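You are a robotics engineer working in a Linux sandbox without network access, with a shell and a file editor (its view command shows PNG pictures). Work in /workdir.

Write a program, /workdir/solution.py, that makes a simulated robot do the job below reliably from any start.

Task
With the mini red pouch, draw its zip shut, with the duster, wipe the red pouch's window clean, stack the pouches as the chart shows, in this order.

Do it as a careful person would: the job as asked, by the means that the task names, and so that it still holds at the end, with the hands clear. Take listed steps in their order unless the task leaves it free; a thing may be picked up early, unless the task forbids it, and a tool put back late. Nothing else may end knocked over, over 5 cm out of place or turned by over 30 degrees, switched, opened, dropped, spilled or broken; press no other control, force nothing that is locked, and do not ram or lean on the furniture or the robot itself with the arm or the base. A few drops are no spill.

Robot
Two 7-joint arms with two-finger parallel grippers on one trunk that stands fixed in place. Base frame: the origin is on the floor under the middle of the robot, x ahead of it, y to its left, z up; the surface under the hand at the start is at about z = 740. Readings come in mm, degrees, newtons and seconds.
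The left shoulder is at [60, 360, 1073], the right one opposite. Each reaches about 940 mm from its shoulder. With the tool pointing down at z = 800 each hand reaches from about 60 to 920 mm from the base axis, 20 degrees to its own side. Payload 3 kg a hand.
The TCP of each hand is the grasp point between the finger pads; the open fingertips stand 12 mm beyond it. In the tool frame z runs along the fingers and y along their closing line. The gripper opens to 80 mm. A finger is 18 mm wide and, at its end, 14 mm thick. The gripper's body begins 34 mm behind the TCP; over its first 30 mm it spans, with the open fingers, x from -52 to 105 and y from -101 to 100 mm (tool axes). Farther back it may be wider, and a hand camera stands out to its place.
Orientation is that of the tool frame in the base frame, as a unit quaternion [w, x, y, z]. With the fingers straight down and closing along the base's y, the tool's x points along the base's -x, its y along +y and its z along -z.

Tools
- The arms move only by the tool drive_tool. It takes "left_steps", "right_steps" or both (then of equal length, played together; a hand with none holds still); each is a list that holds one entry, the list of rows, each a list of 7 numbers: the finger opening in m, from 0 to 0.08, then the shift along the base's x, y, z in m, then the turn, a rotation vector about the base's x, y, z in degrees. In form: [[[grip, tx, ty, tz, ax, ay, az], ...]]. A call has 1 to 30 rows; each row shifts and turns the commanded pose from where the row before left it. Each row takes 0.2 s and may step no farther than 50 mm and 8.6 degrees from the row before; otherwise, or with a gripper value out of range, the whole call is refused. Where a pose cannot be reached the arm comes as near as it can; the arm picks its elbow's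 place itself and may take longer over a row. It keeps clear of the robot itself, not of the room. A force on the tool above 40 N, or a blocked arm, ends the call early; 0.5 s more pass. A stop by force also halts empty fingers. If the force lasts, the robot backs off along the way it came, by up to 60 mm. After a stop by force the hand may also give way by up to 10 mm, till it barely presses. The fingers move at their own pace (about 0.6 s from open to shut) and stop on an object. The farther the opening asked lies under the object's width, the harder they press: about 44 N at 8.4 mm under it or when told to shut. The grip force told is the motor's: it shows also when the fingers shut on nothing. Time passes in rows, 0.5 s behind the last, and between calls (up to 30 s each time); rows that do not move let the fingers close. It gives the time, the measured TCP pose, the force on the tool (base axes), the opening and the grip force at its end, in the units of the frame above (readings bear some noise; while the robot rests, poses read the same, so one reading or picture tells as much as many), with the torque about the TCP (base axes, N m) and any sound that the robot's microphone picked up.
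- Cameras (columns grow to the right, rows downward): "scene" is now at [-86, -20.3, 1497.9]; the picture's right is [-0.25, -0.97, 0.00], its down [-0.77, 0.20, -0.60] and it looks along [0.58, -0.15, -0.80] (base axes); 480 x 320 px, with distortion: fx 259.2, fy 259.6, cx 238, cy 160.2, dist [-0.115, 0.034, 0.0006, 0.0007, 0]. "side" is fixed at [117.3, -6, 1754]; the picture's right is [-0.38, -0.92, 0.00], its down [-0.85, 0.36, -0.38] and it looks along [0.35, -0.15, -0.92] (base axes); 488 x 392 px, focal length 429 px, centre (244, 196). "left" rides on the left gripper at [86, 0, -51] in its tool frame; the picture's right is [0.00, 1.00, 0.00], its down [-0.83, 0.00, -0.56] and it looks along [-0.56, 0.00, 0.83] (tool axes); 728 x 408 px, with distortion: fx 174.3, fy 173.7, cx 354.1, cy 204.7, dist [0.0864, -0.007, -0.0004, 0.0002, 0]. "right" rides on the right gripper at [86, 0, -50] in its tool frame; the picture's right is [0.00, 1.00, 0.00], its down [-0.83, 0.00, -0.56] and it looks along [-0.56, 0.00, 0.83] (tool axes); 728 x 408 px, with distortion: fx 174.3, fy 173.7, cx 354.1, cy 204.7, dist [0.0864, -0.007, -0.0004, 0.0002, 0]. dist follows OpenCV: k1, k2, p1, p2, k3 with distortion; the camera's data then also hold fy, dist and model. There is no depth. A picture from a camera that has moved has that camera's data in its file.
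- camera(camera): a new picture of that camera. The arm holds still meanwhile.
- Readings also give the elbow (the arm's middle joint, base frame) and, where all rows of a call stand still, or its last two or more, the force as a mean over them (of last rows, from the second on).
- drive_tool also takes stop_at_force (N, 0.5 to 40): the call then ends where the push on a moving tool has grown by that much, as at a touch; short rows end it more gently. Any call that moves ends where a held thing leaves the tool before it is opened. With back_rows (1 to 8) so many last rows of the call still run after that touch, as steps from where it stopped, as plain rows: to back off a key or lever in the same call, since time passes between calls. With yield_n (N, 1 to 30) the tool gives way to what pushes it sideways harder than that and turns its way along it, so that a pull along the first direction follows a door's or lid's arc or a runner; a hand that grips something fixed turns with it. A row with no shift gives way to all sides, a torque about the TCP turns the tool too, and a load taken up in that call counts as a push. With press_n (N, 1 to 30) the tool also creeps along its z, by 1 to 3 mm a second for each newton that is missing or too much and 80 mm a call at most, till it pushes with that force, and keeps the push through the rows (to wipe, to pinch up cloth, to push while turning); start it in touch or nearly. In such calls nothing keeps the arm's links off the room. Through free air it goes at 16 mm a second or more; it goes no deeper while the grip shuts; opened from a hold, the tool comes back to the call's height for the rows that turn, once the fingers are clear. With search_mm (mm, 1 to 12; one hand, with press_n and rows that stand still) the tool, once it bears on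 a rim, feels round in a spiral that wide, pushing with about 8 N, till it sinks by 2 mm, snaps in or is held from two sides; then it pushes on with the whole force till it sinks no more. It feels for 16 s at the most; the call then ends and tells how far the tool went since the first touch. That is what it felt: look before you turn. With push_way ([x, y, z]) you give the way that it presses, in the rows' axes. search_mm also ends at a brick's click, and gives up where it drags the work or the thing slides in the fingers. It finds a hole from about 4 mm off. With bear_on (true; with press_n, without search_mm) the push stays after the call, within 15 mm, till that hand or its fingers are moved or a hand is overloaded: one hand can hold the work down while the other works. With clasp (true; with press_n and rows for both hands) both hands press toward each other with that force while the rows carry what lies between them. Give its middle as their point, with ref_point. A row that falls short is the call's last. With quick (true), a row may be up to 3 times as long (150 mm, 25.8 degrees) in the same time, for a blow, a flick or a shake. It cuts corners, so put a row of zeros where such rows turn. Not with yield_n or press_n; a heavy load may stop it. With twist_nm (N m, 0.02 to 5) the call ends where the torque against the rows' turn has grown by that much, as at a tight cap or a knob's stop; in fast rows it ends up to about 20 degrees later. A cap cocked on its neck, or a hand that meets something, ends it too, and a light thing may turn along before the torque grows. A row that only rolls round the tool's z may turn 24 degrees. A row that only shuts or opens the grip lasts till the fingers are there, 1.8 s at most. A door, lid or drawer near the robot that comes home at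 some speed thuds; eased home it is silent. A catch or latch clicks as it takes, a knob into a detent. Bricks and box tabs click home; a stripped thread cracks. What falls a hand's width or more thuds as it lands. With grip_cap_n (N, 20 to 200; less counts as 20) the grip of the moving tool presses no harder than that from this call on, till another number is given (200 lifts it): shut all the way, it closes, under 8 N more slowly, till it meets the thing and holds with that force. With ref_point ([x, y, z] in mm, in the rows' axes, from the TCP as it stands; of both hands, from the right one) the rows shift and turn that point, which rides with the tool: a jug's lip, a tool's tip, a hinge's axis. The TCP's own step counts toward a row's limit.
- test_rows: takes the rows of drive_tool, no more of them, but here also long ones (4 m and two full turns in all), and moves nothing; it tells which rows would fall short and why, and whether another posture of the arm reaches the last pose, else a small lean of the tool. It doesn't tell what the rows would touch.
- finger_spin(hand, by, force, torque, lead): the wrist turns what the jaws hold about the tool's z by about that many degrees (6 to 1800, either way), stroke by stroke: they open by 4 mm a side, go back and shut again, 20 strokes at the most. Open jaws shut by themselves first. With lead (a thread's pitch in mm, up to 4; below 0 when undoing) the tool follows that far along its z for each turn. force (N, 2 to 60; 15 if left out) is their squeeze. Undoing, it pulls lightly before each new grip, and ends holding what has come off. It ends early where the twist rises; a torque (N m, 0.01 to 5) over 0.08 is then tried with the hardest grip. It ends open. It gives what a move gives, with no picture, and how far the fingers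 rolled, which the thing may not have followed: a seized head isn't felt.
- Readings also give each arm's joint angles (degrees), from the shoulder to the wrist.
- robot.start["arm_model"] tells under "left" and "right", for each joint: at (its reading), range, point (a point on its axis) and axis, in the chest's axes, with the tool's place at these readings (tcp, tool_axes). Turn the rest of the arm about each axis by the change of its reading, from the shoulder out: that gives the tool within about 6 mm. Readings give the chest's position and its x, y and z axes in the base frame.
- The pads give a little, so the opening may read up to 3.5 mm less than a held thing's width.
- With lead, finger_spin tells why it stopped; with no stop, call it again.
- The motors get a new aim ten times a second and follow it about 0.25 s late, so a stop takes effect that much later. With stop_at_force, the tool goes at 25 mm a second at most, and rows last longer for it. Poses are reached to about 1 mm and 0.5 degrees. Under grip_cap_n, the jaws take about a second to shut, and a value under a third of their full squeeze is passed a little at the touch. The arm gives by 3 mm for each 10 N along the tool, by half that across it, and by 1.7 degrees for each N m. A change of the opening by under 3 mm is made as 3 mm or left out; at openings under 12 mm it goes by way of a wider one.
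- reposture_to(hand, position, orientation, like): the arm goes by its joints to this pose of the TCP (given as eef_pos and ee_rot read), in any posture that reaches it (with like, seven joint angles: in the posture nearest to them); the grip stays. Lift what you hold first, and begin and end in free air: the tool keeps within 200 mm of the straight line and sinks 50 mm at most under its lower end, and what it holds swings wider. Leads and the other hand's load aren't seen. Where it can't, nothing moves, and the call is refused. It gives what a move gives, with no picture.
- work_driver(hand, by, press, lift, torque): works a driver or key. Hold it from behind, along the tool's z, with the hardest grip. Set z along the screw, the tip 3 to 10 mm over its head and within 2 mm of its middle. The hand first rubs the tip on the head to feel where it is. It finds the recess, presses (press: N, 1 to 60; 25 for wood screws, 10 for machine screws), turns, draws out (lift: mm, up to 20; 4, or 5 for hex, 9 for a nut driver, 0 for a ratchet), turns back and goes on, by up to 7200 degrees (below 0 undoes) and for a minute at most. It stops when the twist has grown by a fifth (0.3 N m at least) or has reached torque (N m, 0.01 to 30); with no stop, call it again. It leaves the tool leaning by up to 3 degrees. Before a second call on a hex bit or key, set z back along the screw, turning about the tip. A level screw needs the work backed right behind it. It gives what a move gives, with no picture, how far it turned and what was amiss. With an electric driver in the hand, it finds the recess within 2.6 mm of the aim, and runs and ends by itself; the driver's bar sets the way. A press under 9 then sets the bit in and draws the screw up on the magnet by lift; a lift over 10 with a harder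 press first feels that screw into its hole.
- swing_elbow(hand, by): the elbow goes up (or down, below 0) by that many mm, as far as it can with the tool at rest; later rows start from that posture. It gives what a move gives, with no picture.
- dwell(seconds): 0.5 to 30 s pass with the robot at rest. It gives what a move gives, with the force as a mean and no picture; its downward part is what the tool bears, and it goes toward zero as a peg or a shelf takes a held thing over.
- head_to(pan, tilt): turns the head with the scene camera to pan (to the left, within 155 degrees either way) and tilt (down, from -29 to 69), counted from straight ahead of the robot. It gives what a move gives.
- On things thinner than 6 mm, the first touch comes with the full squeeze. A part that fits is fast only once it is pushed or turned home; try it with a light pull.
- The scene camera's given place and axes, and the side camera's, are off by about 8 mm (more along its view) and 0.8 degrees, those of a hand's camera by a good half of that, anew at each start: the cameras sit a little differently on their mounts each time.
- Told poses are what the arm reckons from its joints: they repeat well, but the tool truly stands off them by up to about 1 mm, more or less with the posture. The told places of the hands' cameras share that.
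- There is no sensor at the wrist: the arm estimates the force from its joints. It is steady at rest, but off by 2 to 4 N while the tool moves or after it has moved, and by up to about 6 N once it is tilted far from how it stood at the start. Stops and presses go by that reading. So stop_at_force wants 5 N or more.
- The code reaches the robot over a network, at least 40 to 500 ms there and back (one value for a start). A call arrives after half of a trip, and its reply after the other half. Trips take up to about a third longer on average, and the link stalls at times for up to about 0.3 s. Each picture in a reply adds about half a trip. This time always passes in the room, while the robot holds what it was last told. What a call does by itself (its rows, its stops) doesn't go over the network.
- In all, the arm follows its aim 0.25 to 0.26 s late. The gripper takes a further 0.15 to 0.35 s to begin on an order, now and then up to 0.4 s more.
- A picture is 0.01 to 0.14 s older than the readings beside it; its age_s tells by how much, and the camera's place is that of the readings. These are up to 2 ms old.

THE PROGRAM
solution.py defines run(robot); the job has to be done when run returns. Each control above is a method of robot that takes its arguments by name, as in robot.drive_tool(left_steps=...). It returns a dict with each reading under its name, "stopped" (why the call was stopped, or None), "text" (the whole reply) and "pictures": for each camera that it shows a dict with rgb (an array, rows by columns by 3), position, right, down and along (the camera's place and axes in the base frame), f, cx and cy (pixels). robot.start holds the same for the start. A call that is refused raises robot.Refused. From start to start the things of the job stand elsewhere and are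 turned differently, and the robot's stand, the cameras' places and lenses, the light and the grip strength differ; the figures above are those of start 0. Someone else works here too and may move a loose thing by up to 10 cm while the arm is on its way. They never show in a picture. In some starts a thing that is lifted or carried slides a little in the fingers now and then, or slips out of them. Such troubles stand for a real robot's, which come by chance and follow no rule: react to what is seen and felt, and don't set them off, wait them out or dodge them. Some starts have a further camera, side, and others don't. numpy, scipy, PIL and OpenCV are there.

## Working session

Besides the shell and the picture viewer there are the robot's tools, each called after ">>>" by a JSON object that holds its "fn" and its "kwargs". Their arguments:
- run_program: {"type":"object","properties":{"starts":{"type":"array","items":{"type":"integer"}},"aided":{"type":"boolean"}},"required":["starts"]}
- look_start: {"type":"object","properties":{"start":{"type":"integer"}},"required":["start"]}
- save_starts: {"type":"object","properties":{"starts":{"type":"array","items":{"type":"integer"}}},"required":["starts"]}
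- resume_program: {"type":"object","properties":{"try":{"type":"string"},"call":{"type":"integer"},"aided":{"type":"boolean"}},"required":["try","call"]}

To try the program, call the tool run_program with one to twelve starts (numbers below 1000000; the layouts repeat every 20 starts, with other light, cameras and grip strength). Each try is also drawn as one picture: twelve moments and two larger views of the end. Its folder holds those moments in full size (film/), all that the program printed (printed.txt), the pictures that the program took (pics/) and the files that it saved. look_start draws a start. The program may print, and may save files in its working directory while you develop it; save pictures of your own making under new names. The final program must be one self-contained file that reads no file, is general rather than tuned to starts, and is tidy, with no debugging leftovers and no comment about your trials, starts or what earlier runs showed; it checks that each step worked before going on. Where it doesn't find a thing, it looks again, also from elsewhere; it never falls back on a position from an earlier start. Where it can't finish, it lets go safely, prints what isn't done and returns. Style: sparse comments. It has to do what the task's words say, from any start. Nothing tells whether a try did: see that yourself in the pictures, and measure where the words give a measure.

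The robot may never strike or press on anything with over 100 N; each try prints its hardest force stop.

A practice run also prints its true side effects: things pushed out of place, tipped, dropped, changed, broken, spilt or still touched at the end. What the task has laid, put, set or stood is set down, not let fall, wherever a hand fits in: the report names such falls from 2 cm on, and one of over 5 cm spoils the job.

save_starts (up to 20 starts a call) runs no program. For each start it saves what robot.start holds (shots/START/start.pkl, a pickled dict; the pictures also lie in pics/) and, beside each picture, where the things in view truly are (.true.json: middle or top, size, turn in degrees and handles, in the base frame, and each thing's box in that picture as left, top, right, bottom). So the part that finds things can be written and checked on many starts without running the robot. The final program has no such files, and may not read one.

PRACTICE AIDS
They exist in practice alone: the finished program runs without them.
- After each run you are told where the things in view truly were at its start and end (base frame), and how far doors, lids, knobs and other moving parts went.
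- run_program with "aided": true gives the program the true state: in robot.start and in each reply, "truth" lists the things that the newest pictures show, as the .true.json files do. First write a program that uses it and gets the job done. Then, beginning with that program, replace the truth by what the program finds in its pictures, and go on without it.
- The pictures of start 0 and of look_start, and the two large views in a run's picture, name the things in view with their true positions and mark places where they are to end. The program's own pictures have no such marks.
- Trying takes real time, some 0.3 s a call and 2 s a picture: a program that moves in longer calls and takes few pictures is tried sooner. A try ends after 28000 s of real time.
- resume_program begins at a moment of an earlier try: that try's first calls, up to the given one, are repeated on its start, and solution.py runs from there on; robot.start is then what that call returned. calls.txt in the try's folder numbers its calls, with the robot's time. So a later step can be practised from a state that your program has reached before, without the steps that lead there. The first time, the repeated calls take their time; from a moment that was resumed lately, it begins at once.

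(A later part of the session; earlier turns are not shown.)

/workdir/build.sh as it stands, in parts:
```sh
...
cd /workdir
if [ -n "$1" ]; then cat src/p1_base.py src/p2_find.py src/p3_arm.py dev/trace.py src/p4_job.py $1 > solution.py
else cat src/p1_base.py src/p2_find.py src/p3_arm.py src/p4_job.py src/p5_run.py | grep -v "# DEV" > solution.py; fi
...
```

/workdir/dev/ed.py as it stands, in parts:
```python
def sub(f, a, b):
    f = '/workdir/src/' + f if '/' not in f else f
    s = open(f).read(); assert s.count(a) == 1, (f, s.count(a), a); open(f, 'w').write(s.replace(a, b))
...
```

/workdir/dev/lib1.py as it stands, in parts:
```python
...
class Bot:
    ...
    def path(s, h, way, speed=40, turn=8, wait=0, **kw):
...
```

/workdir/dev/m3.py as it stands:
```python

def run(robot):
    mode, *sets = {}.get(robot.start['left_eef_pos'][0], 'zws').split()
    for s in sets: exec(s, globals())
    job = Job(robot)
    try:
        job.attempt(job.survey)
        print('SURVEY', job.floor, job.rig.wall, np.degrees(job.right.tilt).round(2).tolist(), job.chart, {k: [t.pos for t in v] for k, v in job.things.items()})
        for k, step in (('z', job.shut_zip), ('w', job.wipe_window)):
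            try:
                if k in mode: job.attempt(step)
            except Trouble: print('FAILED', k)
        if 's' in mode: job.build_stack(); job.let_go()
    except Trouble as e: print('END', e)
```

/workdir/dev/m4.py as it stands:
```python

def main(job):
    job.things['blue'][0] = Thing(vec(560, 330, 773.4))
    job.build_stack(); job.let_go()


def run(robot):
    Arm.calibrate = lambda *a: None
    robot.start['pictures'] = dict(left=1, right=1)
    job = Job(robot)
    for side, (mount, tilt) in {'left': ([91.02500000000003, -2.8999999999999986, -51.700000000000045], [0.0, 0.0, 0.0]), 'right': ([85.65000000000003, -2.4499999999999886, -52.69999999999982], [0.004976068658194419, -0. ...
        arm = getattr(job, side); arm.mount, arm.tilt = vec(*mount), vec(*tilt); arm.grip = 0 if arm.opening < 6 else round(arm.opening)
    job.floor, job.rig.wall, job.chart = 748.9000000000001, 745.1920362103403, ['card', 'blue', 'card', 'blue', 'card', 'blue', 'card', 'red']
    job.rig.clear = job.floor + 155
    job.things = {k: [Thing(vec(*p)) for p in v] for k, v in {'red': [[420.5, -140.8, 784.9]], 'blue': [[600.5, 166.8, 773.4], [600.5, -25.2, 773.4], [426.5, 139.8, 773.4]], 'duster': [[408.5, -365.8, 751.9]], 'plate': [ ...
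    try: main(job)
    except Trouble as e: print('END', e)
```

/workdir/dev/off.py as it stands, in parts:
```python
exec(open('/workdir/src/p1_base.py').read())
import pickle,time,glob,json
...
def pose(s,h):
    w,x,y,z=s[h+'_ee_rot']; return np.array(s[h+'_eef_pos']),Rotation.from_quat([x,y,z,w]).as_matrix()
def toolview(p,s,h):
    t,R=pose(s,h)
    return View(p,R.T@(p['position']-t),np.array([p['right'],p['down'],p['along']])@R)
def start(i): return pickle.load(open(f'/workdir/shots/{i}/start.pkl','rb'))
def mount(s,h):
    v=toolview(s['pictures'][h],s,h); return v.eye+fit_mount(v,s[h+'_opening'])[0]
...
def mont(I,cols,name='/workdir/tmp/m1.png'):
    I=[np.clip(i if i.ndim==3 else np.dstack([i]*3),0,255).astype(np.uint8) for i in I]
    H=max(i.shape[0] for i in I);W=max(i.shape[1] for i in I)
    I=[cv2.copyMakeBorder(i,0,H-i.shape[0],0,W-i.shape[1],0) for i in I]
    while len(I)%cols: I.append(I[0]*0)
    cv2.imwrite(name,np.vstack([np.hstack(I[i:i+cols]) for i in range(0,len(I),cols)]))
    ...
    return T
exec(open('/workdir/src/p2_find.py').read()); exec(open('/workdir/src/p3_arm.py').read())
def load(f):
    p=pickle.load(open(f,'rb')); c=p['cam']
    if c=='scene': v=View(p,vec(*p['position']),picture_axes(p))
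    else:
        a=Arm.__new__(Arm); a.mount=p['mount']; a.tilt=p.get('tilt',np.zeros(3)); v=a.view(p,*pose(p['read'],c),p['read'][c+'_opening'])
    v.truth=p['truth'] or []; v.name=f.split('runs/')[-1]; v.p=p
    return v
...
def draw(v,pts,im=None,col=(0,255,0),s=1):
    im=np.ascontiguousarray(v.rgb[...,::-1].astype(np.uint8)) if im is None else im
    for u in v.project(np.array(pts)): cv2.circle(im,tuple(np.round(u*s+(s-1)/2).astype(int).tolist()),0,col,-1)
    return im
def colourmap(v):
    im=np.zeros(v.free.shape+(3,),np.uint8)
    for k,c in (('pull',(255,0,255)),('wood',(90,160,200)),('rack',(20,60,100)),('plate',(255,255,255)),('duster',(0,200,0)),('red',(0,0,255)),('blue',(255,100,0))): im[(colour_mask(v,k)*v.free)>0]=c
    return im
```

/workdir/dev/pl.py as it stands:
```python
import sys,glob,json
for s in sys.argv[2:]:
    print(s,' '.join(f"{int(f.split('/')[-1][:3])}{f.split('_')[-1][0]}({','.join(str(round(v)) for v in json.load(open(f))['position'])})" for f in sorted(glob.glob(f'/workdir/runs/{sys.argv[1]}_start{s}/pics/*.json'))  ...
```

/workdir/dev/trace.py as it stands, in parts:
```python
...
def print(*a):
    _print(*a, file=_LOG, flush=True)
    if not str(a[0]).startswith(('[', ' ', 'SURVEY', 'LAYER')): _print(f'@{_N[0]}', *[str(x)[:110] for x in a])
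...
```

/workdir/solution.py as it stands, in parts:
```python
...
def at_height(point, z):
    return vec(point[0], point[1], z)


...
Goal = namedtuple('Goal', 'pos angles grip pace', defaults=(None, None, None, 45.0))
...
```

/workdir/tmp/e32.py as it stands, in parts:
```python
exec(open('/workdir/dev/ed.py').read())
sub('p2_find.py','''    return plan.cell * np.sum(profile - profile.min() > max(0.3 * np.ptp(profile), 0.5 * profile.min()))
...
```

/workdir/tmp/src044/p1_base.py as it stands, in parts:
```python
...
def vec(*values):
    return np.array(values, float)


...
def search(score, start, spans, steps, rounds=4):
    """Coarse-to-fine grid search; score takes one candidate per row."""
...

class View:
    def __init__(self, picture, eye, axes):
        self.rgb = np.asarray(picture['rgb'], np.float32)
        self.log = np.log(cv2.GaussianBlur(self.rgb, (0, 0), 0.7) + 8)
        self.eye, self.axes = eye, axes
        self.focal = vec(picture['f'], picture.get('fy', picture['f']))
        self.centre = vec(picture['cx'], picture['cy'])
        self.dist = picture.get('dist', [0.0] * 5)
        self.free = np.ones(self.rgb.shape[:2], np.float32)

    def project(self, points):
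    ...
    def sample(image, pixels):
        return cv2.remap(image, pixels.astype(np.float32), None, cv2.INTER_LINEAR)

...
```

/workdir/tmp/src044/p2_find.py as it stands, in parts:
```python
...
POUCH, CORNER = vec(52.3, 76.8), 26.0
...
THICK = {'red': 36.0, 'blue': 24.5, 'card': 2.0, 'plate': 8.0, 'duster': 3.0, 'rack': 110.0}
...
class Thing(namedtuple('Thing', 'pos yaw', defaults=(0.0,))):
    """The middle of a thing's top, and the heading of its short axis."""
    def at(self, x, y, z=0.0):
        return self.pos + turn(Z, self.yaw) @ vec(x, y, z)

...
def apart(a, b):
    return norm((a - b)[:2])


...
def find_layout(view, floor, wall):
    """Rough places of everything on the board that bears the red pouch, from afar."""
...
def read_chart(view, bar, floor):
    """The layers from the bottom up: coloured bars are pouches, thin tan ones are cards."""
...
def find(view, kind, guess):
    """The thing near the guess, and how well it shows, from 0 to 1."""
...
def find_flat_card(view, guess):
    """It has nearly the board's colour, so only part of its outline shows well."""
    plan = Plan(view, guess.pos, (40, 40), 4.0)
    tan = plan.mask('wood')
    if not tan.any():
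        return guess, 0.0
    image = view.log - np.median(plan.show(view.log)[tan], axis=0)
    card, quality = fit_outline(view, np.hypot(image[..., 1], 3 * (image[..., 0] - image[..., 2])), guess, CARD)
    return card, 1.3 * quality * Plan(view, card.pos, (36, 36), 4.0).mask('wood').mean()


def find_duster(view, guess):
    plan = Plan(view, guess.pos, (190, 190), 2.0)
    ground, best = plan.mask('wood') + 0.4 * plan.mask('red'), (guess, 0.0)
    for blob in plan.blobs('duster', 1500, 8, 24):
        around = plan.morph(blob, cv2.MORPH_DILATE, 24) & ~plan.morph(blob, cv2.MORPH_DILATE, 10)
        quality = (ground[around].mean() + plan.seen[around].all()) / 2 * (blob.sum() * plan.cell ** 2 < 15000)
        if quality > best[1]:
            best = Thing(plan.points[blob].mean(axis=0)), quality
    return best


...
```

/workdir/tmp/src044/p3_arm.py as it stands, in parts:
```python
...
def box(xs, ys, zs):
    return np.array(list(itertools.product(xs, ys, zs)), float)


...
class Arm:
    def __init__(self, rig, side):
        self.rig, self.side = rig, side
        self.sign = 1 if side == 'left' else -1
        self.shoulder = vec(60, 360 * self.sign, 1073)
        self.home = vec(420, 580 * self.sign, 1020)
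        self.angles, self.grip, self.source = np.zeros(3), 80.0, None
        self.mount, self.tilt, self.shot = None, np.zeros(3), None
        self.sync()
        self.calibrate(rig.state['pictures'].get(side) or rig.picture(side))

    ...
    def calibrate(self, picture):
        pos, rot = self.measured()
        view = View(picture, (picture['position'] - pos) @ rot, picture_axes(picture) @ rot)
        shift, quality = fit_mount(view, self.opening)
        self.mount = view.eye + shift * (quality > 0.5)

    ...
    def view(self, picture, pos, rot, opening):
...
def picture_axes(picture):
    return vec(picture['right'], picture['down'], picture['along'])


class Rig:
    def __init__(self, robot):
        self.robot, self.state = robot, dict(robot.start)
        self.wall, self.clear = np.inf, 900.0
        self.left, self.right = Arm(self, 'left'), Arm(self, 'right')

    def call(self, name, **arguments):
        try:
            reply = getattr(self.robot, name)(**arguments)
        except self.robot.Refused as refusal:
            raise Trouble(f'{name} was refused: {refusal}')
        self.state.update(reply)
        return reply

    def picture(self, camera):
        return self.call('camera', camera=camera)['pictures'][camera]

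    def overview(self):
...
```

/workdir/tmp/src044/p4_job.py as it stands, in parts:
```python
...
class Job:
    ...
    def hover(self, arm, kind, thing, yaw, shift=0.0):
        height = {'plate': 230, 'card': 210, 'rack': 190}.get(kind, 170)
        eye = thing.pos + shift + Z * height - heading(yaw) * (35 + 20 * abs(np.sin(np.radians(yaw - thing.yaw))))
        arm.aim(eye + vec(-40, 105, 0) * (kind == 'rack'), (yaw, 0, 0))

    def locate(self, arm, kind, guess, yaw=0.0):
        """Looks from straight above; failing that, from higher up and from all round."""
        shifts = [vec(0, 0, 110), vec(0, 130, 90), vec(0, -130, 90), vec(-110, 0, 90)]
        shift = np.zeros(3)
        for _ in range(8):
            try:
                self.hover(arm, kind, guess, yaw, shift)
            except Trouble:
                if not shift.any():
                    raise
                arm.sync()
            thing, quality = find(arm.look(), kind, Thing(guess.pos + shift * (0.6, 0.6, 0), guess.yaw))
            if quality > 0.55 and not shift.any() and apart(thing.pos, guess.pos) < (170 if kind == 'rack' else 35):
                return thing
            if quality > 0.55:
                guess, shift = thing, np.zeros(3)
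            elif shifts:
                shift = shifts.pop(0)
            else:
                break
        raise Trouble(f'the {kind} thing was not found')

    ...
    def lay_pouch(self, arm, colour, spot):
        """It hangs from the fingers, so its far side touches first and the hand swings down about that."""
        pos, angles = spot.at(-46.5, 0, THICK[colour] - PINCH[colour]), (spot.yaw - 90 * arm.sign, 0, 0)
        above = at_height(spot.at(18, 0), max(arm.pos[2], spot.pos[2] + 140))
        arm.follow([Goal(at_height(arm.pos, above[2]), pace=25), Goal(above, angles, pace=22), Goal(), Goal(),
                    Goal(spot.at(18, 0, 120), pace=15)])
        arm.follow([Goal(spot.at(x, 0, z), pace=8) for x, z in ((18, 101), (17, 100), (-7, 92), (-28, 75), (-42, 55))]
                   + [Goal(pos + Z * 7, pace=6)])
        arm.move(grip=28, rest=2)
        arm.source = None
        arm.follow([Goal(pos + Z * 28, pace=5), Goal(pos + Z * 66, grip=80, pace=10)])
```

View /workdir/tmp/m1.png

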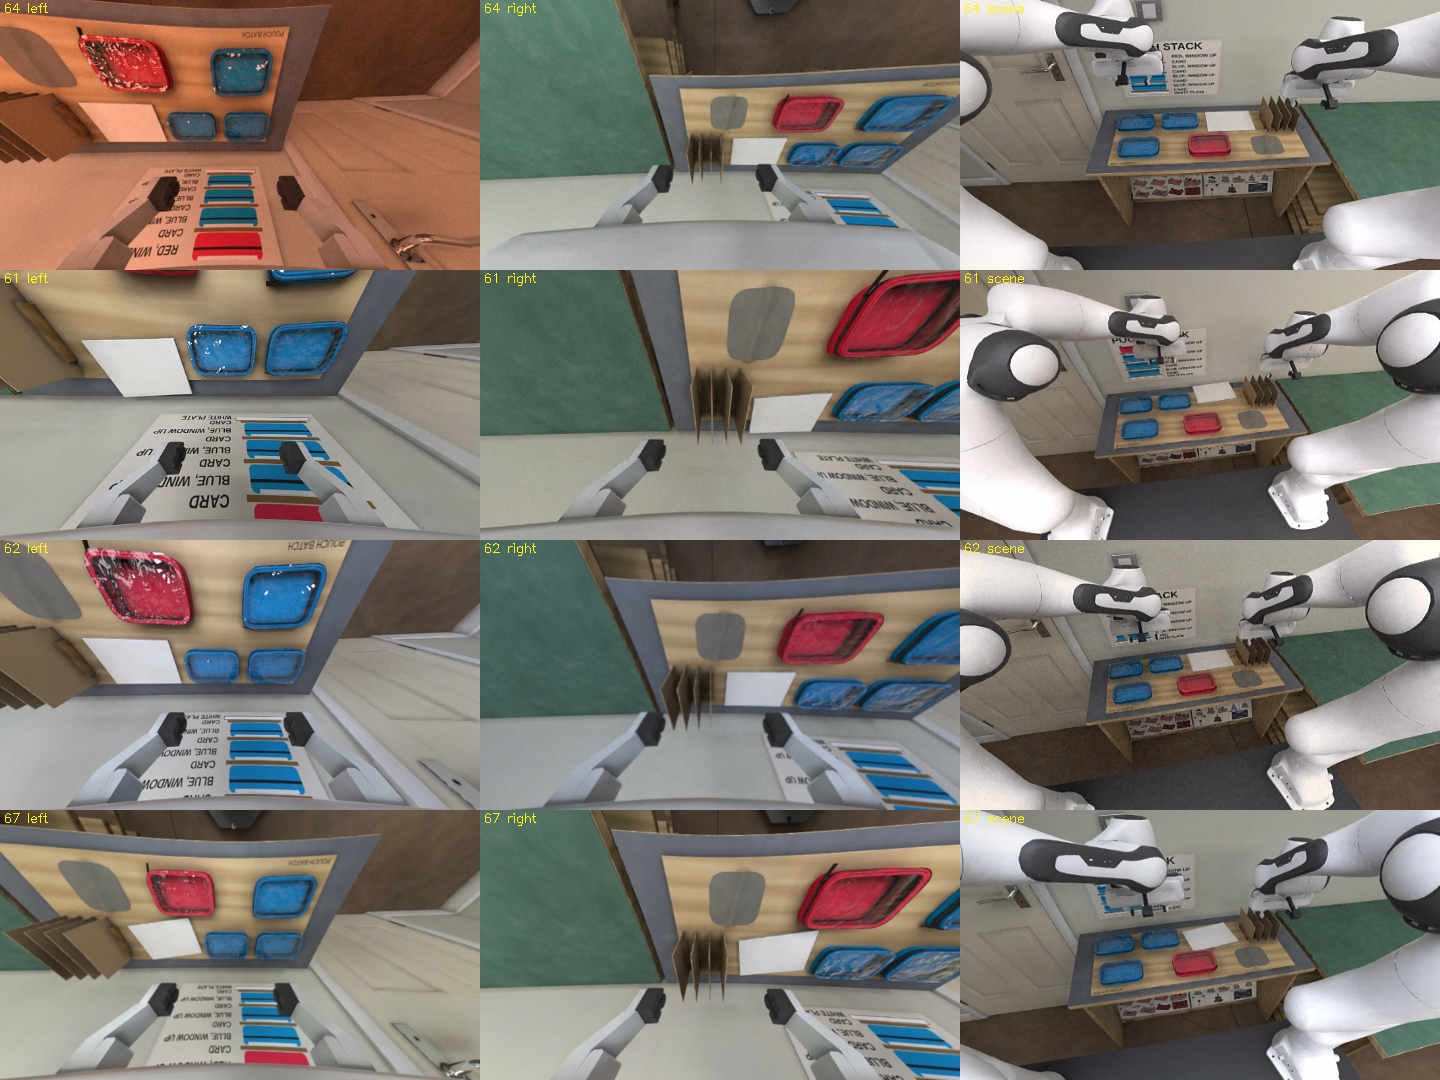

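```bash
cd /workdir && cat > tmp/a.py <<'E'
exec(open('dev/off.py').read())
import os
S=sorted(int(x) for x in os.listdir('shots') if x.isdigit())
rows={c:[] for c in ('left','right','scene')}
for i in S:
    s=start(i)
    for c in rows:
        rgb=np.asarray(s['pictures'][c]['rgb'],np.float32); L=np.log(cv2.GaussianBlur(rgb,(0,0),1.5)+1)
        ch=L-L[...,1:2]
        ok=(rgb.max(axis=2)<250)&(rgb.mean(axis=2)>np.percentile(rgb.mean(axis=2),40))
        m=np.median(ch[ok],axis=0)
        f=m*0
        if c!='scene':
            v=toolview(s['pictures'][c],s,c); v.eye=mount(s,c)
            pts=np.vstack([box((10,),(50,53,56),(-15,-20,-25,-30)),box((10,),(-50,-53,-56),(-15,-20,-25,-30))])
            px=v.project(pts[None]); val=v.sample(L,px)[0]; f=np.median(val-val[:,1:2],axis=0); f[1]=np.exp(np.median(val[:,1]))
        rows[c].append([i,m[0],m[2],f[0],f[2],f[1],np.median(rgb[...,1])])
for c in rows:
    a=np.array(rows[c]); print(c,len(a)); 
    for q in (0,5,25,50,75,95,100): print(q,np.percentile(a[:,1:],q,axis=0))
    d=np.hypot(*(a[:,1:3]-np.median(a[:,1:3],axis=0)).T); print(a[np.argsort(-d)[:6]])
E
python tmp/a.py
```

```text
left 100
0 [-0.06 -0.28 -0.1  -0.22  8.2  86.  ]
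5 [-0.03 -0.09 -0.07 -0.04 95.38 95.97]
25 [ -0.    -0.07  -0.04  -0.   106.04 111.  ]
50 [  0.02  -0.05  -0.02   0.01 118.72 120.  ]
75 [  0.04  -0.03  -0.     0.03 125.18 129.25]
95 [  0.06   0.     0.02   0.06 142.81 140.  ]
100 [  0.42   0.04   0.38   0.09 148.55 150.  ]
[[  64.      0.42   -0.28    0.38   -0.22   94.19   96.  ]
 [  17.     -0.06    0.04   -0.1     0.09   96.1   111.  ]
 [  24.      0.06   -0.14    0.04   -0.08  115.36   90.  ]
 [1020.     -0.04    0.03   -0.07    0.07  119.09  137.  ]
 [   3.     -0.04   -0.01   -0.1     0.06  120.33  125.  ]
 [  16.     -0.02    0.01   -0.06    0.08  142.97  144.  ]]
right 100
0 [-0.26 -0.14 -0.08 -0.08 82.83 82.  ]
5 [ -0.05  -0.12  -0.06  -0.05 106.92  96.  ]
25 [ -0.03  -0.08  -0.05  -0.02 116.08 105.  ]
50 [ -0.01  -0.06  -0.03   0.   124.41 111.  ]
75 [  0.01  -0.03  -0.01   0.03 134.91 116.  ]
95 [  0.06  -0.01   0.04   0.05 148.78 128.  ]
100 [  0.13   0.01   0.11   0.08 168.4  136.  ]
[[  49.     -0.26   -0.1    -0.04    0.04  135.48  116.  ]
 [1002.     -0.25   -0.12   -0.03    0.    133.4   128.  ]
 [1035.      0.13   -0.14    0.11   -0.08  123.74  127.  ]
 [  31.      0.09   -0.12    0.07   -0.07  145.7   120.  ]
 [1013.      0.06   -0.12    0.04   -0.05  100.16   94.  ]
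 [1006.      0.07   -0.1     0.04   -0.05  133.95  128.  ]]
scene 100
0 [-0.09 -0.08  0.    0.    0.   76.  ]
5 [ -0.04  -0.06  -0.    -0.     0.   107.95]
25 [ -0.02  -0.04   0.    -0.     0.   113.75]
50 [ -0.01  -0.03   0.     0.     0.   119.  ]
75 [  0.02  -0.01   0.     0.     0.   123.  ]
95 [  0.03   0.02   0.     0.     0.   132.1 ]
100 [  0.05   0.05   0.     0.     0.   146.  ]
[[1003.     -0.08    0.05   -0.      0.      0.    121.  ]
 [  18.     -0.09   -0.02   -0.     -0.      0.    110.  ]
 [  16.     -0.02    0.04   -0.      0.      0.    124.  ]
 [1039.     -0.01    0.04   -0.      0.      0.    111.  ]
 [1013.      0.05   -0.05    0.     -0.      0.    110.  ]
 [   7.      0.05   -0.06    0.     -0.      0.    114.  ]]
```

```bash
cd /workdir && cat dev/trace.py dev/rv.py dev/mk.py | head -150; cat > tmp/a.py <<'E'
exec(open('dev/off.py').read())
import os
def cast(rgb):
    pixels=cv2.blur(np.asarray(rgb,np.float32),(5,5)).reshape(-1,3)+1
    pale=pixels[pixels.min(axis=1)>=np.percentile(pixels.min(axis=1),70)]
    return np.median(pale/pale[:,1:2],axis=0)
S=sorted(int(x) for x in os.listdir('shots') if x.isdigit())
rows={c:[] for c in ('left','right','scene')}
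for i in S:
    s=start(i)
    for c in rows:
        rgb=np.asarray(s['pictures'][c]['rgb'],np.float32); L=np.log(cv2.GaussianBlur(rgb,(0,0),1.5)+1)
        m=np.log(cast(rgb))
        f=m*0
        if c!='scene':
            v=toolview(s['pictures'][c],s,c); v.eye=mount(s,c)
            pts=np.vstack([box((10,),(50,53,56),(-15,-20,-25,-30)),box((10,),(-50,-53,-56),(-15,-20,-25,-30))])
            px=v.project(pts[None]); val=v.sample(L,px)[0]; val=val[val[:,1]>3.5]; f=np.median(val-val[:,1:2],axis=0)
        rows[c].append([i,m[0],m[2],m[0]-f[0],m[2]-f[2]])
for c in rows:
    a=np.array(rows[c]); print(c,len(a)); 
    for q in (0,5,25,50,75,95,100): print(q,np.percentile(a[:,1:],q,axis=0))
E
python tmp/a.py
```

```text
# ---- development tracing
import pickle as _pk, time as _tm, sys as _sys
np.set_printoptions(suppress=True, precision=1, linewidth=220)
_call = Rig.call
_print = print; _LOG = open('trace.txt', 'w')
def print(*a):
    _print(*a, file=_LOG, flush=True)
    if not str(a[0]).startswith(('[', ' ', 'SURVEY', 'LAYER')): _print(f'@{_N[0]}', *[str(x)[:110] for x in a])
_N = [0]; _T0 = _tm.time(); _SEEN = {}
def _traced(self, name, **a):
    o = _call(self, name, **a); _N[0] += 1
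    f = _sys._getframe(1); names = []
    while f and f.f_code.co_name != 'run':
        if f.f_code.co_name not in ('drive', 'follow', 'move', 'picture', 'look', 'shoot', 'travel', 'aim', 'hover', 'attempt', '<lambda>', '<listcomp>', '<genexpr>'): names.append(f.f_code.co_name)
        f = f.f_back
    tag = '.'.join(names[::-1][-3:])
    if name == 'camera':
        c = a['camera']; arm = getattr(self, c, None); tag = getattr(self, 'tag', None) or tag; self.tag = None
        _pk.dump({**o['pictures'][c], 'cam': c, 'mount': arm and arm.mount, 'tilt': arm and arm.tilt, 'truth': o.get('truth'), 'read': {k: v for k, v in self.state.items() if k not in ('pictures', 'arm_model')}}, open(f'{_N[0]:03d}_{tag}.pkl', 'wb'))
        print(f'[{_N[0]}] pic {c} {tag}')
    else:
        for arm in (self.left, self.right):
            if arm.side + '_steps' in a or a.get('hand') == arm.side:
                print(f"[{_N[0]}] t={o.get('t')} r={_tm.time()-_T0:.0f} {tag} {arm.side[0]} {arm.reading('eef_pos')} a={np.round(arm.angles).astype(int)} e={arm.error():.1f} F={arm.reading('contact_force')} o={arm.opening} g={arm.reading('gripper_force')} q={np.round(arm.reading('joint angles')).astype(int)}" + (f" STOP {o['stopped']}" if o.get('stopped') else '') + (f" SND {o['sound']}" if o.get('sound') else ''))
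    for t in o.get('truth') or []:
        if not any(w in t['name'] for w in ('pouch', 'card', 'duster', 'plate')): continue
        key = (t['name'], *t['centre'], t.get('yaw'), t.get('tilt'))
        if not any(k[0] == key[0] and max(abs(np.array(k[1:4]) - key[1:4])) < 2 and k[4:] == key[4:] for k in _SEEN):
            _SEEN[key] = 1
            print('        T', t['name'], [int(v) for v in t['centre']], t.get('yaw', ''), t.get('tilt', ''), t.get('top_z', ''), [[int(v) for v in c[:2]] for c in t.get('corners', [])] or '')
    return o
Rig.call = _traced
def truth(rig, name): return [t for t in rig.state.get('truth') or [] if name in t['name']]
def _logged(f):
    def g(*a):
        o = f(*a); print('    >>', f.__name__, *[x for x in a if isinstance(x, str)], str(o).replace('np.float64', '').replace('array', '')[:700]); return o
    return g
_find = find
def find(view, kind, guess):
    t, q = _find(view, kind, guess); print(f'    >> find {kind} {t.pos} yaw {t.yaw:.1f} q={q:.2f} (guess {guess.pos} {guess.yaw:.0f})'); return t, q
find_pull, find_slider, read_chart, crossing = map(_logged, (find_pull, find_slider, read_chart, crossing))
def closeup(job, kind, p, asides=(-15, 15)):
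    arm = job.right; slider, inward = zip_track(62.)
    for k, aside in enumerate(asides):
        eye = at_height(p.at(*(slider - 48 * heading(inward + aside))), job.floor + 62)
        arm.aim(eye, (p.yaw + 150, 28, 0), over=not k)
        job.rig.tag = f'close_{kind}'; arm.shoot(); print('    CLOSE', kind, p.pos.tolist(), float(p.yaw))
# rv.py RUN_startN call body.py -> solution.py that revives the job's knowledge from that run and calls main(job)
import sys,glob,pickle,re,os,numpy as np
run,call,body=sys.argv[1],int(sys.argv[2]),sys.argv[3]
M={};T={}
for f in sorted(glob.glob(f'/workdir/runs/{run}/*.pkl')):
    n=int(os.path.basename(f)[:3])
    if n>max(call,21): break
    p=pickle.load(open(f,'rb'))
    if p['cam']!='scene': M[p['cam']]=(p['mount'].tolist(),p['tilt'].tolist())
tr=open(f'/workdir/runs/{run}/trace.txt').read()
m=re.search(r'SURVEY (\S+) (\S+) \[.*?\] (\[.*?\]) (\{.*\})',tr)
things=eval(m[4].replace('array','list'))
for l in tr.split(f'[{call+1}] ')[0].splitlines():
    k=re.search(r'find (red|duster) \[(.*?)\]',l)
    if k: things[k[1]]=[list(map(float,k[2].split()))]
open('/workdir/dev/m4.py','w').write(open(body).read()+f'''

def run(robot):
    Arm.calibrate = lambda *a: None
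    robot.start['pictures'] = dict(left=1, right=1)
    job = Job(robot)
    for side, (mount, tilt) in {M}.items():
        arm = getattr(job, side); arm.mount, arm.tilt = vec(*mount), vec(*tilt); arm.grip = 0 if arm.opening < 6 else round(arm.opening)
    job.floor, job.rig.wall, job.chart = {m[1]}, {m[2]}, {m[3]}
    job.rig.clear = job.floor + 155
    job.things = {{k: [Thing(vec(*p)) for p in v] for k, v in {things}.items()}}
    try: main(job)
    except Trouble as e: print('END', e)
''')
os.system('/workdir/build.sh dev/m4.py')
# mk.py "zw:0,3" "s ROLL=22:20,21" -> dev/m3.py, which picks the steps and constants by start
import sys,pickle
M={}
for a in sys.argv[1:]:
    m,l=a.split(':')
    for i in l.split(','): M[pickle.load(open(f'/workdir/shots/{i}/start.pkl','rb'))['left_eef_pos'][0]]=m
open('/workdir/dev/m3.py','w').write(f'''
def run(robot):
    mode, *sets = {M}.get(robot.start['left_eef_pos'][0], 'zws').split()
    for s in sets: exec(s, globals())
    job = Job(robot)
    try:
        job.attempt(job.survey)
        print('SURVEY', job.floor, job.rig.wall, np.degrees(job.right.tilt).round(2).tolist(), job.chart, {{k: [t.pos for t in v] for k, v in job.things.items()}})
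        for k, step in (('z', job.shut_zip), ('w', job.wipe_window)):
            try:
                if k in mode: job.attempt(step)
            except Trouble: print('FAILED', k)
        if 's' in mode: job.build_stack(); job.let_go()
    except Trouble as e: print('END', e)
''')
left 100
0 [-0.06 -0.26  0.01 -0.08]
5 [-0.04 -0.08  0.02 -0.07]
25 [-0.01 -0.05  0.02 -0.06]
50 [ 0.01 -0.03  0.03 -0.05]
75 [ 0.03 -0.01  0.03 -0.04]
95 [ 0.05  0.02  0.04 -0.02]
100 [ 0.39  0.04  0.05 -0.01]
right 100
0 [-0.05 -0.11  0.01 -0.08]
5 [-0.04 -0.11  0.02 -0.07]
25 [-0.02 -0.07  0.02 -0.06]
50 [-0.   -0.04  0.02 -0.05]
75 [ 0.01 -0.02  0.03 -0.04]
95 [ 0.06 -0.    0.03 -0.02]
100 [ 0.12  0.02  0.04 -0.  ]
scene 100
0 [-0.09 -0.03 -0.09 -0.03]
5 [-0.04 -0.01 -0.04 -0.01]
25 [-0.02  0.01 -0.02  0.01]
50 [-0.01  0.02 -0.01  0.02]
75 [0.01 0.04 0.01 0.04]
95 [0.03 0.06 0.03 0.06]
100 [0.04 0.08 0.04 0.08]
```

```bash
cd /workdir && cat > tmp/e.py <<'E'
exec(open('dev/ed.py').read())
sub('p1_base.py','''class View:
''','''def white_balance(rgb):
    """The gains that turn the palest part of a picture grey."""
    pixels = cv2.blur(np.asarray(rgb, np.float32), (5, 5)).reshape(-1, 3) + 1
    pale = pixels[pixels.min(axis=1) >= np.percentile(pixels.min(axis=1), 70)]
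    return np.median(pale[:, 1:2] / pale, axis=0)


class View:
''')
sub('p3_arm.py',"self.calibrate(rig.state['pictures'].get(side) or rig.picture(side))","self.calibrate(rig.picture(side))")
sub('p3_arm.py',"self.robot, self.state = robot, dict(robot.start)","self.robot, self.state, self.gains = robot, dict(robot.start), {}")
sub('p3_arm.py',"""        return self.call('camera', camera=camera)['pictures'][camera]
""","""        picture = self.call('camera', camera=camera)['pictures'][camera]
        if camera not in self.gains:
            self.gains[camera] = white_balance(picture['rgb'])
        return {**picture, 'rgb': picture['rgb'] * self.gains[camera]}
""")
E
python tmp/e.py
cat > dev/cv.py <<'E'
# views of a clean run's pictures (needs shots/START)
exec(open('/workdir/dev/off.py').read())
_M={}; BAL=True
def cview(run,s,n,opening=80):
    f=glob.glob(f'/workdir/runs/{run}_start{s}/pics/{n:03d}_*.png')[0]; h=f.split('_')[-1][:-4]
    p=json.load(open(f[:-3]+'json')); p['rgb']=cv2.imread(f)[...,::-1]
    if (s,h,'g') not in _M: _M[s,h,'g']=white_balance(start(s)['pictures'][h]['rgb'])
    if BAL: p['rgb']=p['rgb']*_M[s,h,'g']
    if h=='scene': return View(p,vec(*p['position']),picture_axes(p))
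    if (s,h) not in _M:
        st=start(s); p0=st['pictures'][h]; t0,R0=pose(st,h); _M[s,h]=picture_axes(p0)@R0,(p0['position']-t0)@R0,mount(st,h)
    A,e,m=_M[s,h]; arm=Arm.__new__(Arm); arm.mount=m; arm.tilt=np.zeros(3)
    R=Rotation.from_matrix(picture_axes(p).T@A).as_matrix(); v=arm.view(p,vec(*p['position'])-R@e,R,opening); v.R=R; v.cam=h; return v
def outline(t,half): return [t.at(x*half[0],y*half[1]) for a in np.linspace(-1,1,40) for x,y in ((a,1),(a,-1),(1,a),(-1,a))]
E
ls runs/044_start64/pics/*left.png; cat runs/044_start64/printed.txt; python dev/pl.py 044 64 | head -100
```

```text
runs/044_start64/pics/000_left.png
runs/044_start64/pics/004_left.png
runs/044_start64/pics/007_left.png
runs/044_start64/pics/009_left.png
runs/044_start64/pics/082_left.png
runs/044_start64/pics/100_left.png
runs/044_start64/pics/102_left.png
runs/044_start64/pics/104_left.png
runs/044_start64/pics/114_left.png
runs/044_start64/pics/116_left.png
runs/044_start64/pics/119_left.png
runs/044_start64/pics/121_left.png
runs/044_start64/pics/123_left.png
runs/044_start64/pics/125_left.png
runs/044_start64/pics/149_left.png
runs/044_start64/pics/151_left.png
runs/044_start64/pics/153_left.png
runs/044_start64/pics/170_left.png
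runs/044_start64/pics/237_left.png
runs/044_start64/pics/239_left.png
runs/044_start64/pics/241_left.png
runs/044_start64/pics/243_left.png
runs/044_start64/pics/245_left.png
runs/044_start64/pics/256_left.png
runs/044_start64/pics/258_left.png
runs/044_start64/pics/260_left.png
runs/044_start64/pics/262_left.png
runs/044_start64/pics/265_left.png
runs/044_start64/pics/276_left.png
runs/044_start64/pics/278_left.png
runs/044_start64/pics/280_left.png
runs/044_start64/pics/282_left.png
runs/044_start64/pics/284_left.png
runs/044_start64/pics/296_left.png
runs/044_start64/pics/298_left.png
runs/044_start64/pics/300_left.png
runs/044_start64/pics/302_left.png
runs/044_start64/pics/304_left.png
wipe_window: the red thing was not found
add_layer: the blue thing was not found
add_layer: the blue thing was not found
add_layer: the blue thing was not found
add_layer: the blue thing was not found
Not done: stacking the pouches
64 61r(552,-134,939) 65r(661,-154,802) 68r(665,-133,802) 73r(506,-314,906) 82l(567,-33,961) 100l(570,-31,960) 102l(570,-31,1071) 104l(571,-22,961) 114l(572,-13,961) 116l(572,-13,1071) 119l(570,-13,961) 121l(571,117,1051) 123l(571,117,1051) 125l(460,-13,1051) 139s(-77,-6,1507) 142r(541,-318,906) 149l(571,-14,961) 151l(572,-14,1071) 153l(570,-13,961) 170l(571,-14,961) 181r(540,-303,906) 185r(712,-193,971) 187r(634,-304,1033) 194r(740,-247,1026) 205r(711,-191,953) 215r(710,-191,953) 218r(724,-39,927) 229r(711,-191,938) 232r(642,72,928) 237l(739,262,949) 239l(739,262,1060) 241l(739,393,1039) 243l(740,132,1039) 245l(629,262,1040) 249s(-77,-6,1507) 252r(641,74,927) 256l(741,261,950) 258l(740,261,1059) 260l(741,390,1040) 262l(741,130,1040) 265l(631,261,1040) 269s(-77,-6,1507) 272r(641,73,927) 276l(741,261,949) 278l(742,261,1059) 280l(741,391,1039) 282l(741,131,1039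) 284l(630,261,1039) 289s(-77,-6,1507) 292r(641,74,927) 296l(741,261,949) 298l(741,261,1060) 300l(741,392,1039) 302l(741,130,1040) 304l(631,261,1039) 309s(-77,-6,1507)
```

```bash
cd /workdir && cat > tmp/a.py <<'E'
exec(open('dev/cv.py').read())
I=[]
for n,kind,g in ((82,'red',(570,-50,785)),(114,'red',(570,-50,785)),(149,'red',(570,-50,785)),(237,'blue',(745,230,773))):
    v=cview('044',64,n); t,q=find(v,kind,Thing(vec(*g))); print(n,t,q)
    I+=[cv2.resize(draw(v,outline(t,POUCH)),None,fx=.8,fy=.8),cv2.resize(colourmap(v),None,fx=.8,fy=.8)]
mont(I,2)
E
python tmp/a.py
```

```text
82 Thing(pos=array([575.62, -87.  , 785.  ]), yaw=np.float64(5.5)) 0.9053918123245239
114 Thing(pos=array([576.12, -68.88, 785.  ]), yaw=np.float64(-7.0)) 0.8552932143211365
149 Thing(pos=array([575.75, -68.88, 785.  ]), yaw=np.float64(-7.0)) 0.882632315158844
237 Thing(pos=array([746.5 , 206.12, 773.  ]), yaw=np.float64(0.25)) 0.7820725440979004
```

View /workdir/tmp/m1.png

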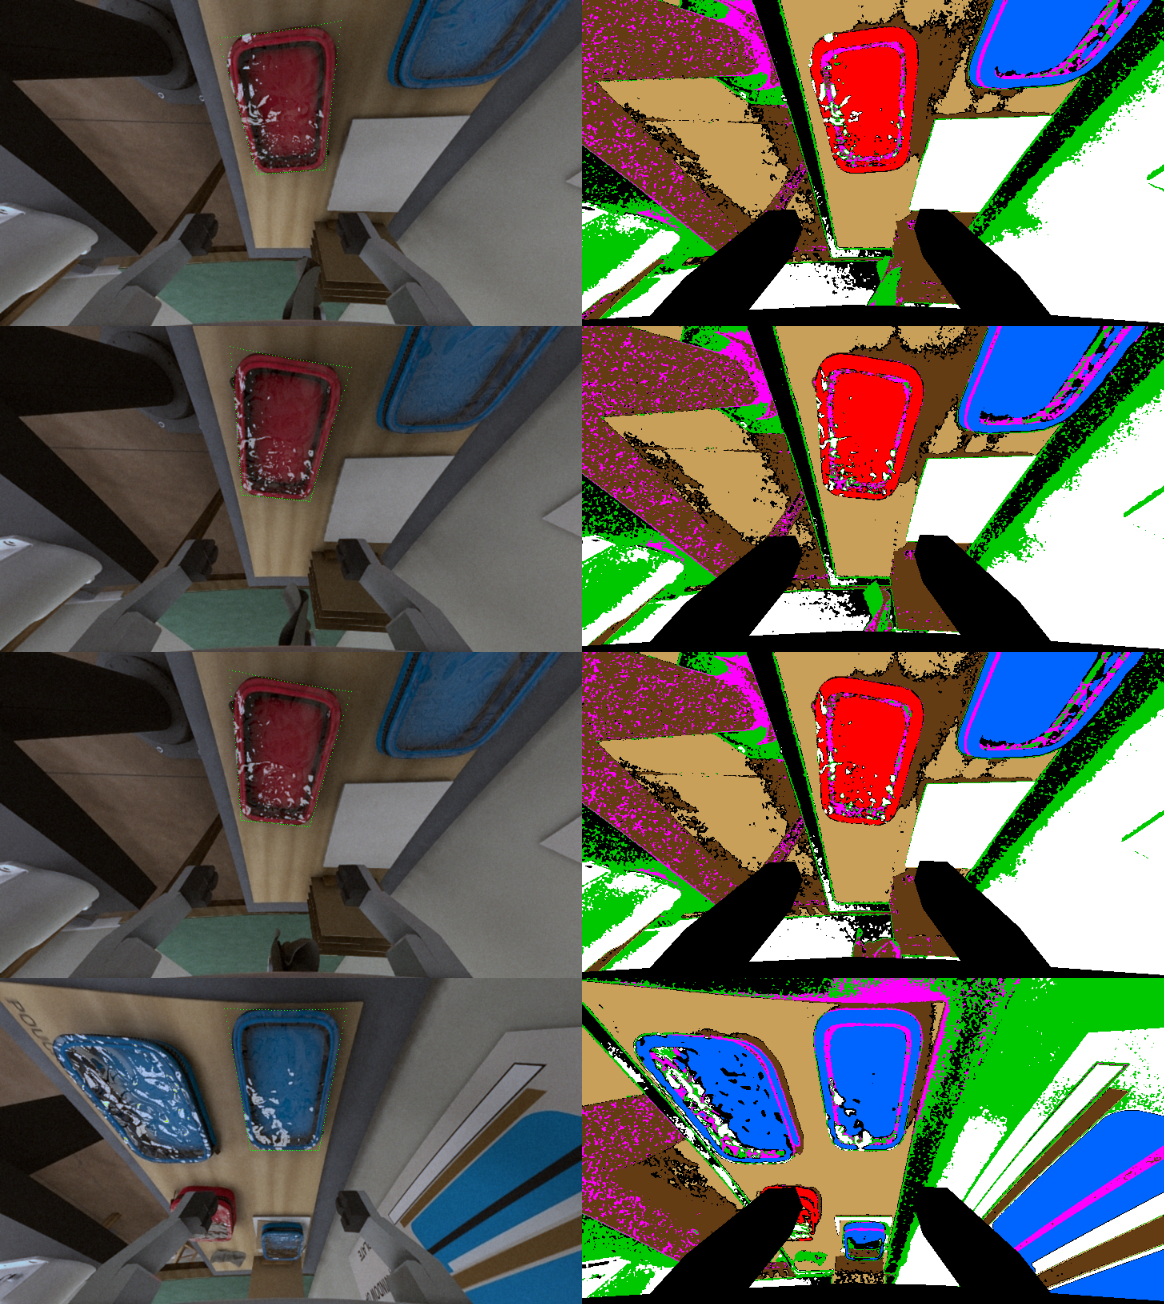

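```bash
cd /workdir && nproc && ls runs | awk -F_ '{print $1}' | uniq -c | tail -22 | tr '\n' ';'; cat > tmp/a.py <<'E'
exec(open('dev/off.py').read())
import re,os,random,sys
from multiprocessing import Pool
cv2.setNumThreads(1)
jobs=[]
for d in sorted(glob.glob('runs/0[34]*_start*')):
    if not os.path.exists(d+'/trace.txt'): continue
    s=int(d.split('start')[-1].split('_')[0])
    if not os.path.exists(f'shots/{s}'): continue
    L=open(d+'/trace.txt').read().splitlines(); n=None
    for l in L:
        m=re.match(r'\[(\d+)\] pic',l)
        if m: n=int(m[1]); continue
        m=re.search(r'>> find (\w+) \[(.*?)\] yaw (\S+) q=(\S+) \(guess \[(.*?)\] (\S+)\)',l)
        if m and n:
            f=glob.glob(f'{d}/{n:03d}_*.pkl'); n=None
            if f: jobs.append((f[0],s,m[1],list(map(float,m[5].split())),float(m[6])))
random.seed(1); random.shuffle(jobs); cnt={}; J=[]
for j in jobs:
    cnt[j[2]]=cnt.get(j[2],0)+1
    if cnt[j[2]]<=90: J.append(j)
print(cnt)
def work(j):
    f,s,kind,g,yaw=j; v=load(f); a=find(v,kind,Thing(vec(*g),yaw))
    v.rgb=v.rgb*white_balance(start(s)['pictures'][v.p['cam']]['rgb']); v.log=np.log(cv2.GaussianBlur(v.rgb,(0,0),0.7)+8)
    b=find(v,kind,Thing(vec(*g),yaw)); return a[1],b[1],apart(a[0].pos,b[0].pos)
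with Pool(os.cpu_count()) as P: R=np.array(P.map(work,J))
for k in cnt:
    i=[n for n,j in enumerate(J) if j[2]==k]; r=R[i]
    print(k,np.percentile(r[:,0],(0,5,25,50)),np.percentile(r[:,1],(0,5,25,50)),np.percentile(r[:,2],(50,95,100)))
    for n in i:
        if R[n,2]>3 or R[n,1]<R[n,0]-0.1: print('   ',J[n][0],R[n])
E
time python tmp/a.py
```

```text
2
     12 022;     10 023;     10 024;     12 026;      1 027;      1 028;      1 029;      1 030;      1 031;     12 032;      1 033;      1 034;      1 035;      4 036;      1 037;      1 038;      1 039;      1 040;      1 041;      1 042;      1 043;     10 044;{'blue': 73, 'plate': 33, 'red': 112, 'duster': 10, 'card': 37, 'rack': 20}
blue [0.   0.   0.26 0.78] [0.   0.   0.16 0.81] [ 0.    1.27 64.71]
    runs/036_start34/242_choose_pouch.update.locate.pkl [ 0.26  0.16 64.71]
    runs/036_start34/256_choose_pouch.update.locate.pkl [ 0.26  0.18 52.1 ]
plate [0.68 0.7  0.75 0.83] [0.68 0.71 0.75 0.84] [0.   1.2  2.25]
red [0.37 0.4  0.72 0.89] [0.37 0.4  0.72 0.88] [0.38 0.84 2.65]
duster [0.49 0.71 1.   1.  ] [0.49 0.71 1.   1.  ] [0.   0.05 0.06]
card [0.57 0.61 0.72 0.89] [0.57 0.61 0.72 0.89] [0. 0. 0.]
rack [0.62 0.64 0.71 0.85] [0.62 0.64 0.71 0.85] [0. 0. 0.]
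real	0m45.001s
user	1m13.948s
sys	0m10.509s
```

```bash
cd /workdir && cat > tmp/a.py <<'E'
exec(open('dev/off.py').read())
import re,os
def bal(v,g):
    v.rgb=v.rgb*g; v.log=np.log(cv2.GaussianBlur(v.rgb,(0,0),0.7)+8); return v
seen=set()
for d in sorted(glob.glob('runs/0[1234]*_start*'))[::-1]:
    if not os.path.exists(d+'/trace.txt'): continue
    s=int(d.split('start')[-1].split('_')[0])
    t=open(d+'/trace.txt').read(); m=re.search(r'SURVEY (\S+) (\S+)',t)
    if not m or s in seen or not os.path.exists(f'shots/{s}'): continue
    floor,wall=float(m[1]),float(m[2]); f=sorted(glob.glob(d+'/*scan*.pkl')+glob.glob(d+'/*overview*.pkl'))
    if not f: continue
    seen.add(s)
    v=load(f[0]); A=find_layout(v,floor,wall); g=white_balance(v.rgb); B=find_layout(bal(v,g),floor,wall)
    same={k:len(x) for k,x in A.items()}=={k:len(x) for k,x in B.items()}
    e=max(min(apart(a.pos,b.pos) for b in B.get(k,[Thing(Z)])) for k in A for a in A[k])
    bar=vec(*map(float,re.search(r'crossing \[(.*?)\]',t)[1].split()))
    v=load(sorted(glob.glob(d+'/*study_chart*.pkl'))[-1]); c=read_chart(bal(v,white_balance(start(s)['pictures']['left']['rgb'])),bar,floor)
    print(s,g,sum(map(len,B.values())),same,round(e,1),''.join(x[0] for x in c),end=' | ')
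E
time python tmp/a.py
```

```text
34 [1.01 1.   1.  ] 7 True 1.5 cbcbcbcr | 25 [1.01 1.   1.  ] 7 True 1.5 cbcbcbcr | 22 [0.95 1.   1.01] 7 True 3.0 cbcbcbcr | 20 [1.02 1.   1.  ] 7 True 1.5 cbcbcbcr | 60 [0.98 1.   1.03] 7 True 2.0 cbcbcbcr | 53 [1.03 1.   1.02] 7 True 1.5 cbcbcbcr | 51 [1.   1.   1.04] 7 True 3.0 cbcbcbcr | 49 [1.01 1.   1.  ] 7 True 6.0 cbcbcbcr | 48 [1.01 1.   1.01] 7 True 0.0 cbcbcbcr | 47 [0.99 1.   1.  ] 7 True 1.5 cbcbcbcr | 44 [1.01 1.   1.06] 7 True 2.1 cbcbcbcr | 43 [1.01 1.   1.02] 7 True 1.5 cbcbcbcr | 42 [1.01 1.   1.06] 7 True 2.1 cbcbcbcr | 4 [1.03 1.   1.01] 7 True 1.5 cbcbcbcr | 12 [0.99 1.   1.04] 7 True 2.1 cbcbcbcr | 1 [1.01 1.   0.98] 7 True 3.4 cbcbcbcr | 9 [1.   1.   1.02] 7 True 1.9 cbcbcbcr | 7 [0.95 1.   1.03] 7 True 10.4 cbcbcbcr | 13 [1.05 1.   0.99] 7 True 2.1 cbcbcbcr | 39 [0.99 1.   1.01] 7 True 0.1 cbcbcbcr | 38 [1.   1.   0.97] 7 True 1.5 cbcbcbcr | 37 [1.02 1.   1.  ] 7 True 0.0 cbcbcbcr | 36 [1.01 1.   1.01] 7 True 0.0 cbcbcbcr | 35 [0.98 1.   1.01] 7 True 1.5 cbcbcbcr | 33 [1.01 1.   1.  ] 7 True 0.0 cbcbcbcr | 30 [1.04 1.   1.01] 7 True 15.0 cbcbcbcr | 32 [0.99 1.   1.01] 7 True 2.1 cbcbcbcr | 31 [1.02 1.   1.  ] 7 True 3.0 cbcbcbcr | 29 [1.03 1.   1.  ] 7 True 1.5 cbcbcbcr | 28 [0.98 1.   1.  ] 7 True 0.0 cbcbcbcr | 27 [1.04 1.   0.98] 7 True 25.5 cbcbcbcr | 26 [1.03 1.   1.  ] 7 True 14.4 cbcbcbcr | 24 [0.99 1.   1.01] 7 True 1.5 cbcbcbcr | 23 [0.97 1.   1.  ] 7 True 2.1 cbcbcbcr | 21 [1.01 1.   0.98] 7 True 1.5 cbcbcbcr | 8 [1.   1.   1.02] 7 True 1.5 cbcbcbcr | Traceback (most recent call last):
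  File "/workdir/tmp/a.py", line 16, in <module>
    e=max(min(apart(a.pos,b.pos) for b in B.get(k,[Thing(Z)])) for k in A for a in A[k])
ValueError: max() iterable argument is empty

real	0m7.343s
user	0m6.898s
sys	0m0.664s
```

```bash
cd /workdir && cat > tmp/a.py <<'E'
exec(open('dev/off.py').read())
import re,os,random,sys
from multiprocessing import Pool
cv2.setNumThreads(1)
jobs=[]
for d in sorted(glob.glob('runs/0[234]*_start*')):
    if not os.path.exists(d+'/trace.txt'): continue
    L=open(d+'/trace.txt').read().splitlines(); n=None
    for l in L:
        m=re.match(r'\[(\d+)\] pic',l)
        if m: n=int(m[1]) if l.endswith('add_layer.locate') else None; continue
        m=re.search(r'>> find (\w+) \[(.*?)\] yaw (\S+) q=(\S+) \(guess \[(.*?)\] (\S+)\)',l)
        if m and n:
            f=glob.glob(f'{d}/{n:03d}_*.pkl'); n=None
            if f and m[1]!='red': jobs.append((f[0],m[1],list(map(float,m[5].split())),float(m[6])))
def work(j):
    f,kind,g,yaw=j; v=load(f); a=find(v,kind,Thing(vec(*g),yaw)); other='blue' if kind=='card' else 'card'
    b=find(v,other,Thing(a[0].pos+Z*THICK[other],yaw)); return a[1],b[1],apart(a[0].pos,b[0].pos)
with Pool(2) as P: R=np.array(P.map(work,jobs))
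for k in ('card','blue'):
    i=[n for n,j in enumerate(jobs) if j[1]==k]; r=R[i]
    print(k,len(i),'true',np.sort(r[:,0])[:12],'false',np.sort(r[r[:,2]<80,1])[-8:],np.sort(r[:,1])[-8:])
E
time python tmp/a.py
```

```text
card 215 true [0.52 0.53 0.53 0.54 0.54 0.55 0.56 0.56 0.56 0.57 0.57 0.57] false [0.26 0.27 0.27 0.27 0.27 0.28 0.32 0.34] [0.27 0.27 0.27 0.27 0.27 0.28 0.32 0.34]
blue 80 true [0.58 0.67 0.67 0.67 0.68 0.68 0.68 0.69 0.69 0.7  0.7  0.7 ] false [0. 0. 0. 0. 0. 0. 0. 0.] [0. 0. 0. 0. 0. 0. 0. 0.]
real	0m46.460s
user	1m15.764s
sys	0m13.599s
```

```bash
cd /workdir && cat > tmp/e.py <<'E'
exec(open('dev/ed.py').read())
sub('p2_find.py',"return card, 1.3 * quality *","return card, min(1.7 * quality, 1) *")
sub('p2_find.py',"""        quality = (ground[around].mean() + plan.seen[around].all()) / 2 * (blob.sum() * plan.cell ** 2 < 15000)
""","""        whole = np.interp(plan.seen[around].mean(), (0.8, 1), (0, 1))
        quality = (ground[around].mean() + whole) / 2 * (blob.sum() * plan.cell ** 2 < 15000)
""")
sub('p4_job.py',"{'plate': 230, 'card': 210, 'rack': 190}","{'plate': 230, 'card': 210, 'duster': 200, 'rack': 190}")
sub('p4_job.py',"""        shift = np.zeros(3)
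        for _ in range(8):""","""        shift, sighted = np.zeros(3), False
        for _ in range(8):""")
sub('p4_job.py',"""            if quality > 0.55 and not shift.any() and apart(thing.pos, guess.pos) < (170 if kind == 'rack' else 35):
                return thing
            if quality > 0.55:
                guess, shift = thing, np.zeros(3)
""","""            off = apart(thing.pos, guess.pos)
            shows = quality > (0.35 if sighted and off < 10 else 0.55)
            if shows and not shift.any() and off < (170 if kind == 'rack' else 35):
                return thing
            if shows:
                guess, shift, sighted = thing, np.zeros(3), True
""")
sub('p4_job.py',"above = at_height(spot.at(18, 0), max","above = at_height(spot.at(6, 0), max")
sub('p4_job.py',"Goal(spot.at(18, 0, 120), pace=15)","Goal(spot.at(6, 0, 120), pace=15)")
sub('p4_job.py',"((18, 101), (17, 100), (-7, 92), (-28, 75), (-42, 55))","((6, 100), (-17, 91), (-35, 75), (-45, 56))")
E
python tmp/e.py; ./build.sh; python dev/mock.py 0 2>&1 | grep -v 'body z' | tail -3; awk 'length>120' solution.py; grep -n "stop" runs/044_start63/calls.txt | head; head -5 runs/044_start63/calls.txt; ls runs/044_start63
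```

```text
mock time 501.3999999999871 pictures 42
1 4.3 s drive_tool
2 4.5 s camera
3 7.2 s reposture_to
4 7.6 s camera
5 10.1 s reposture_to
calls.txt
film
film.png
pics
printed.txt
solution.py
```

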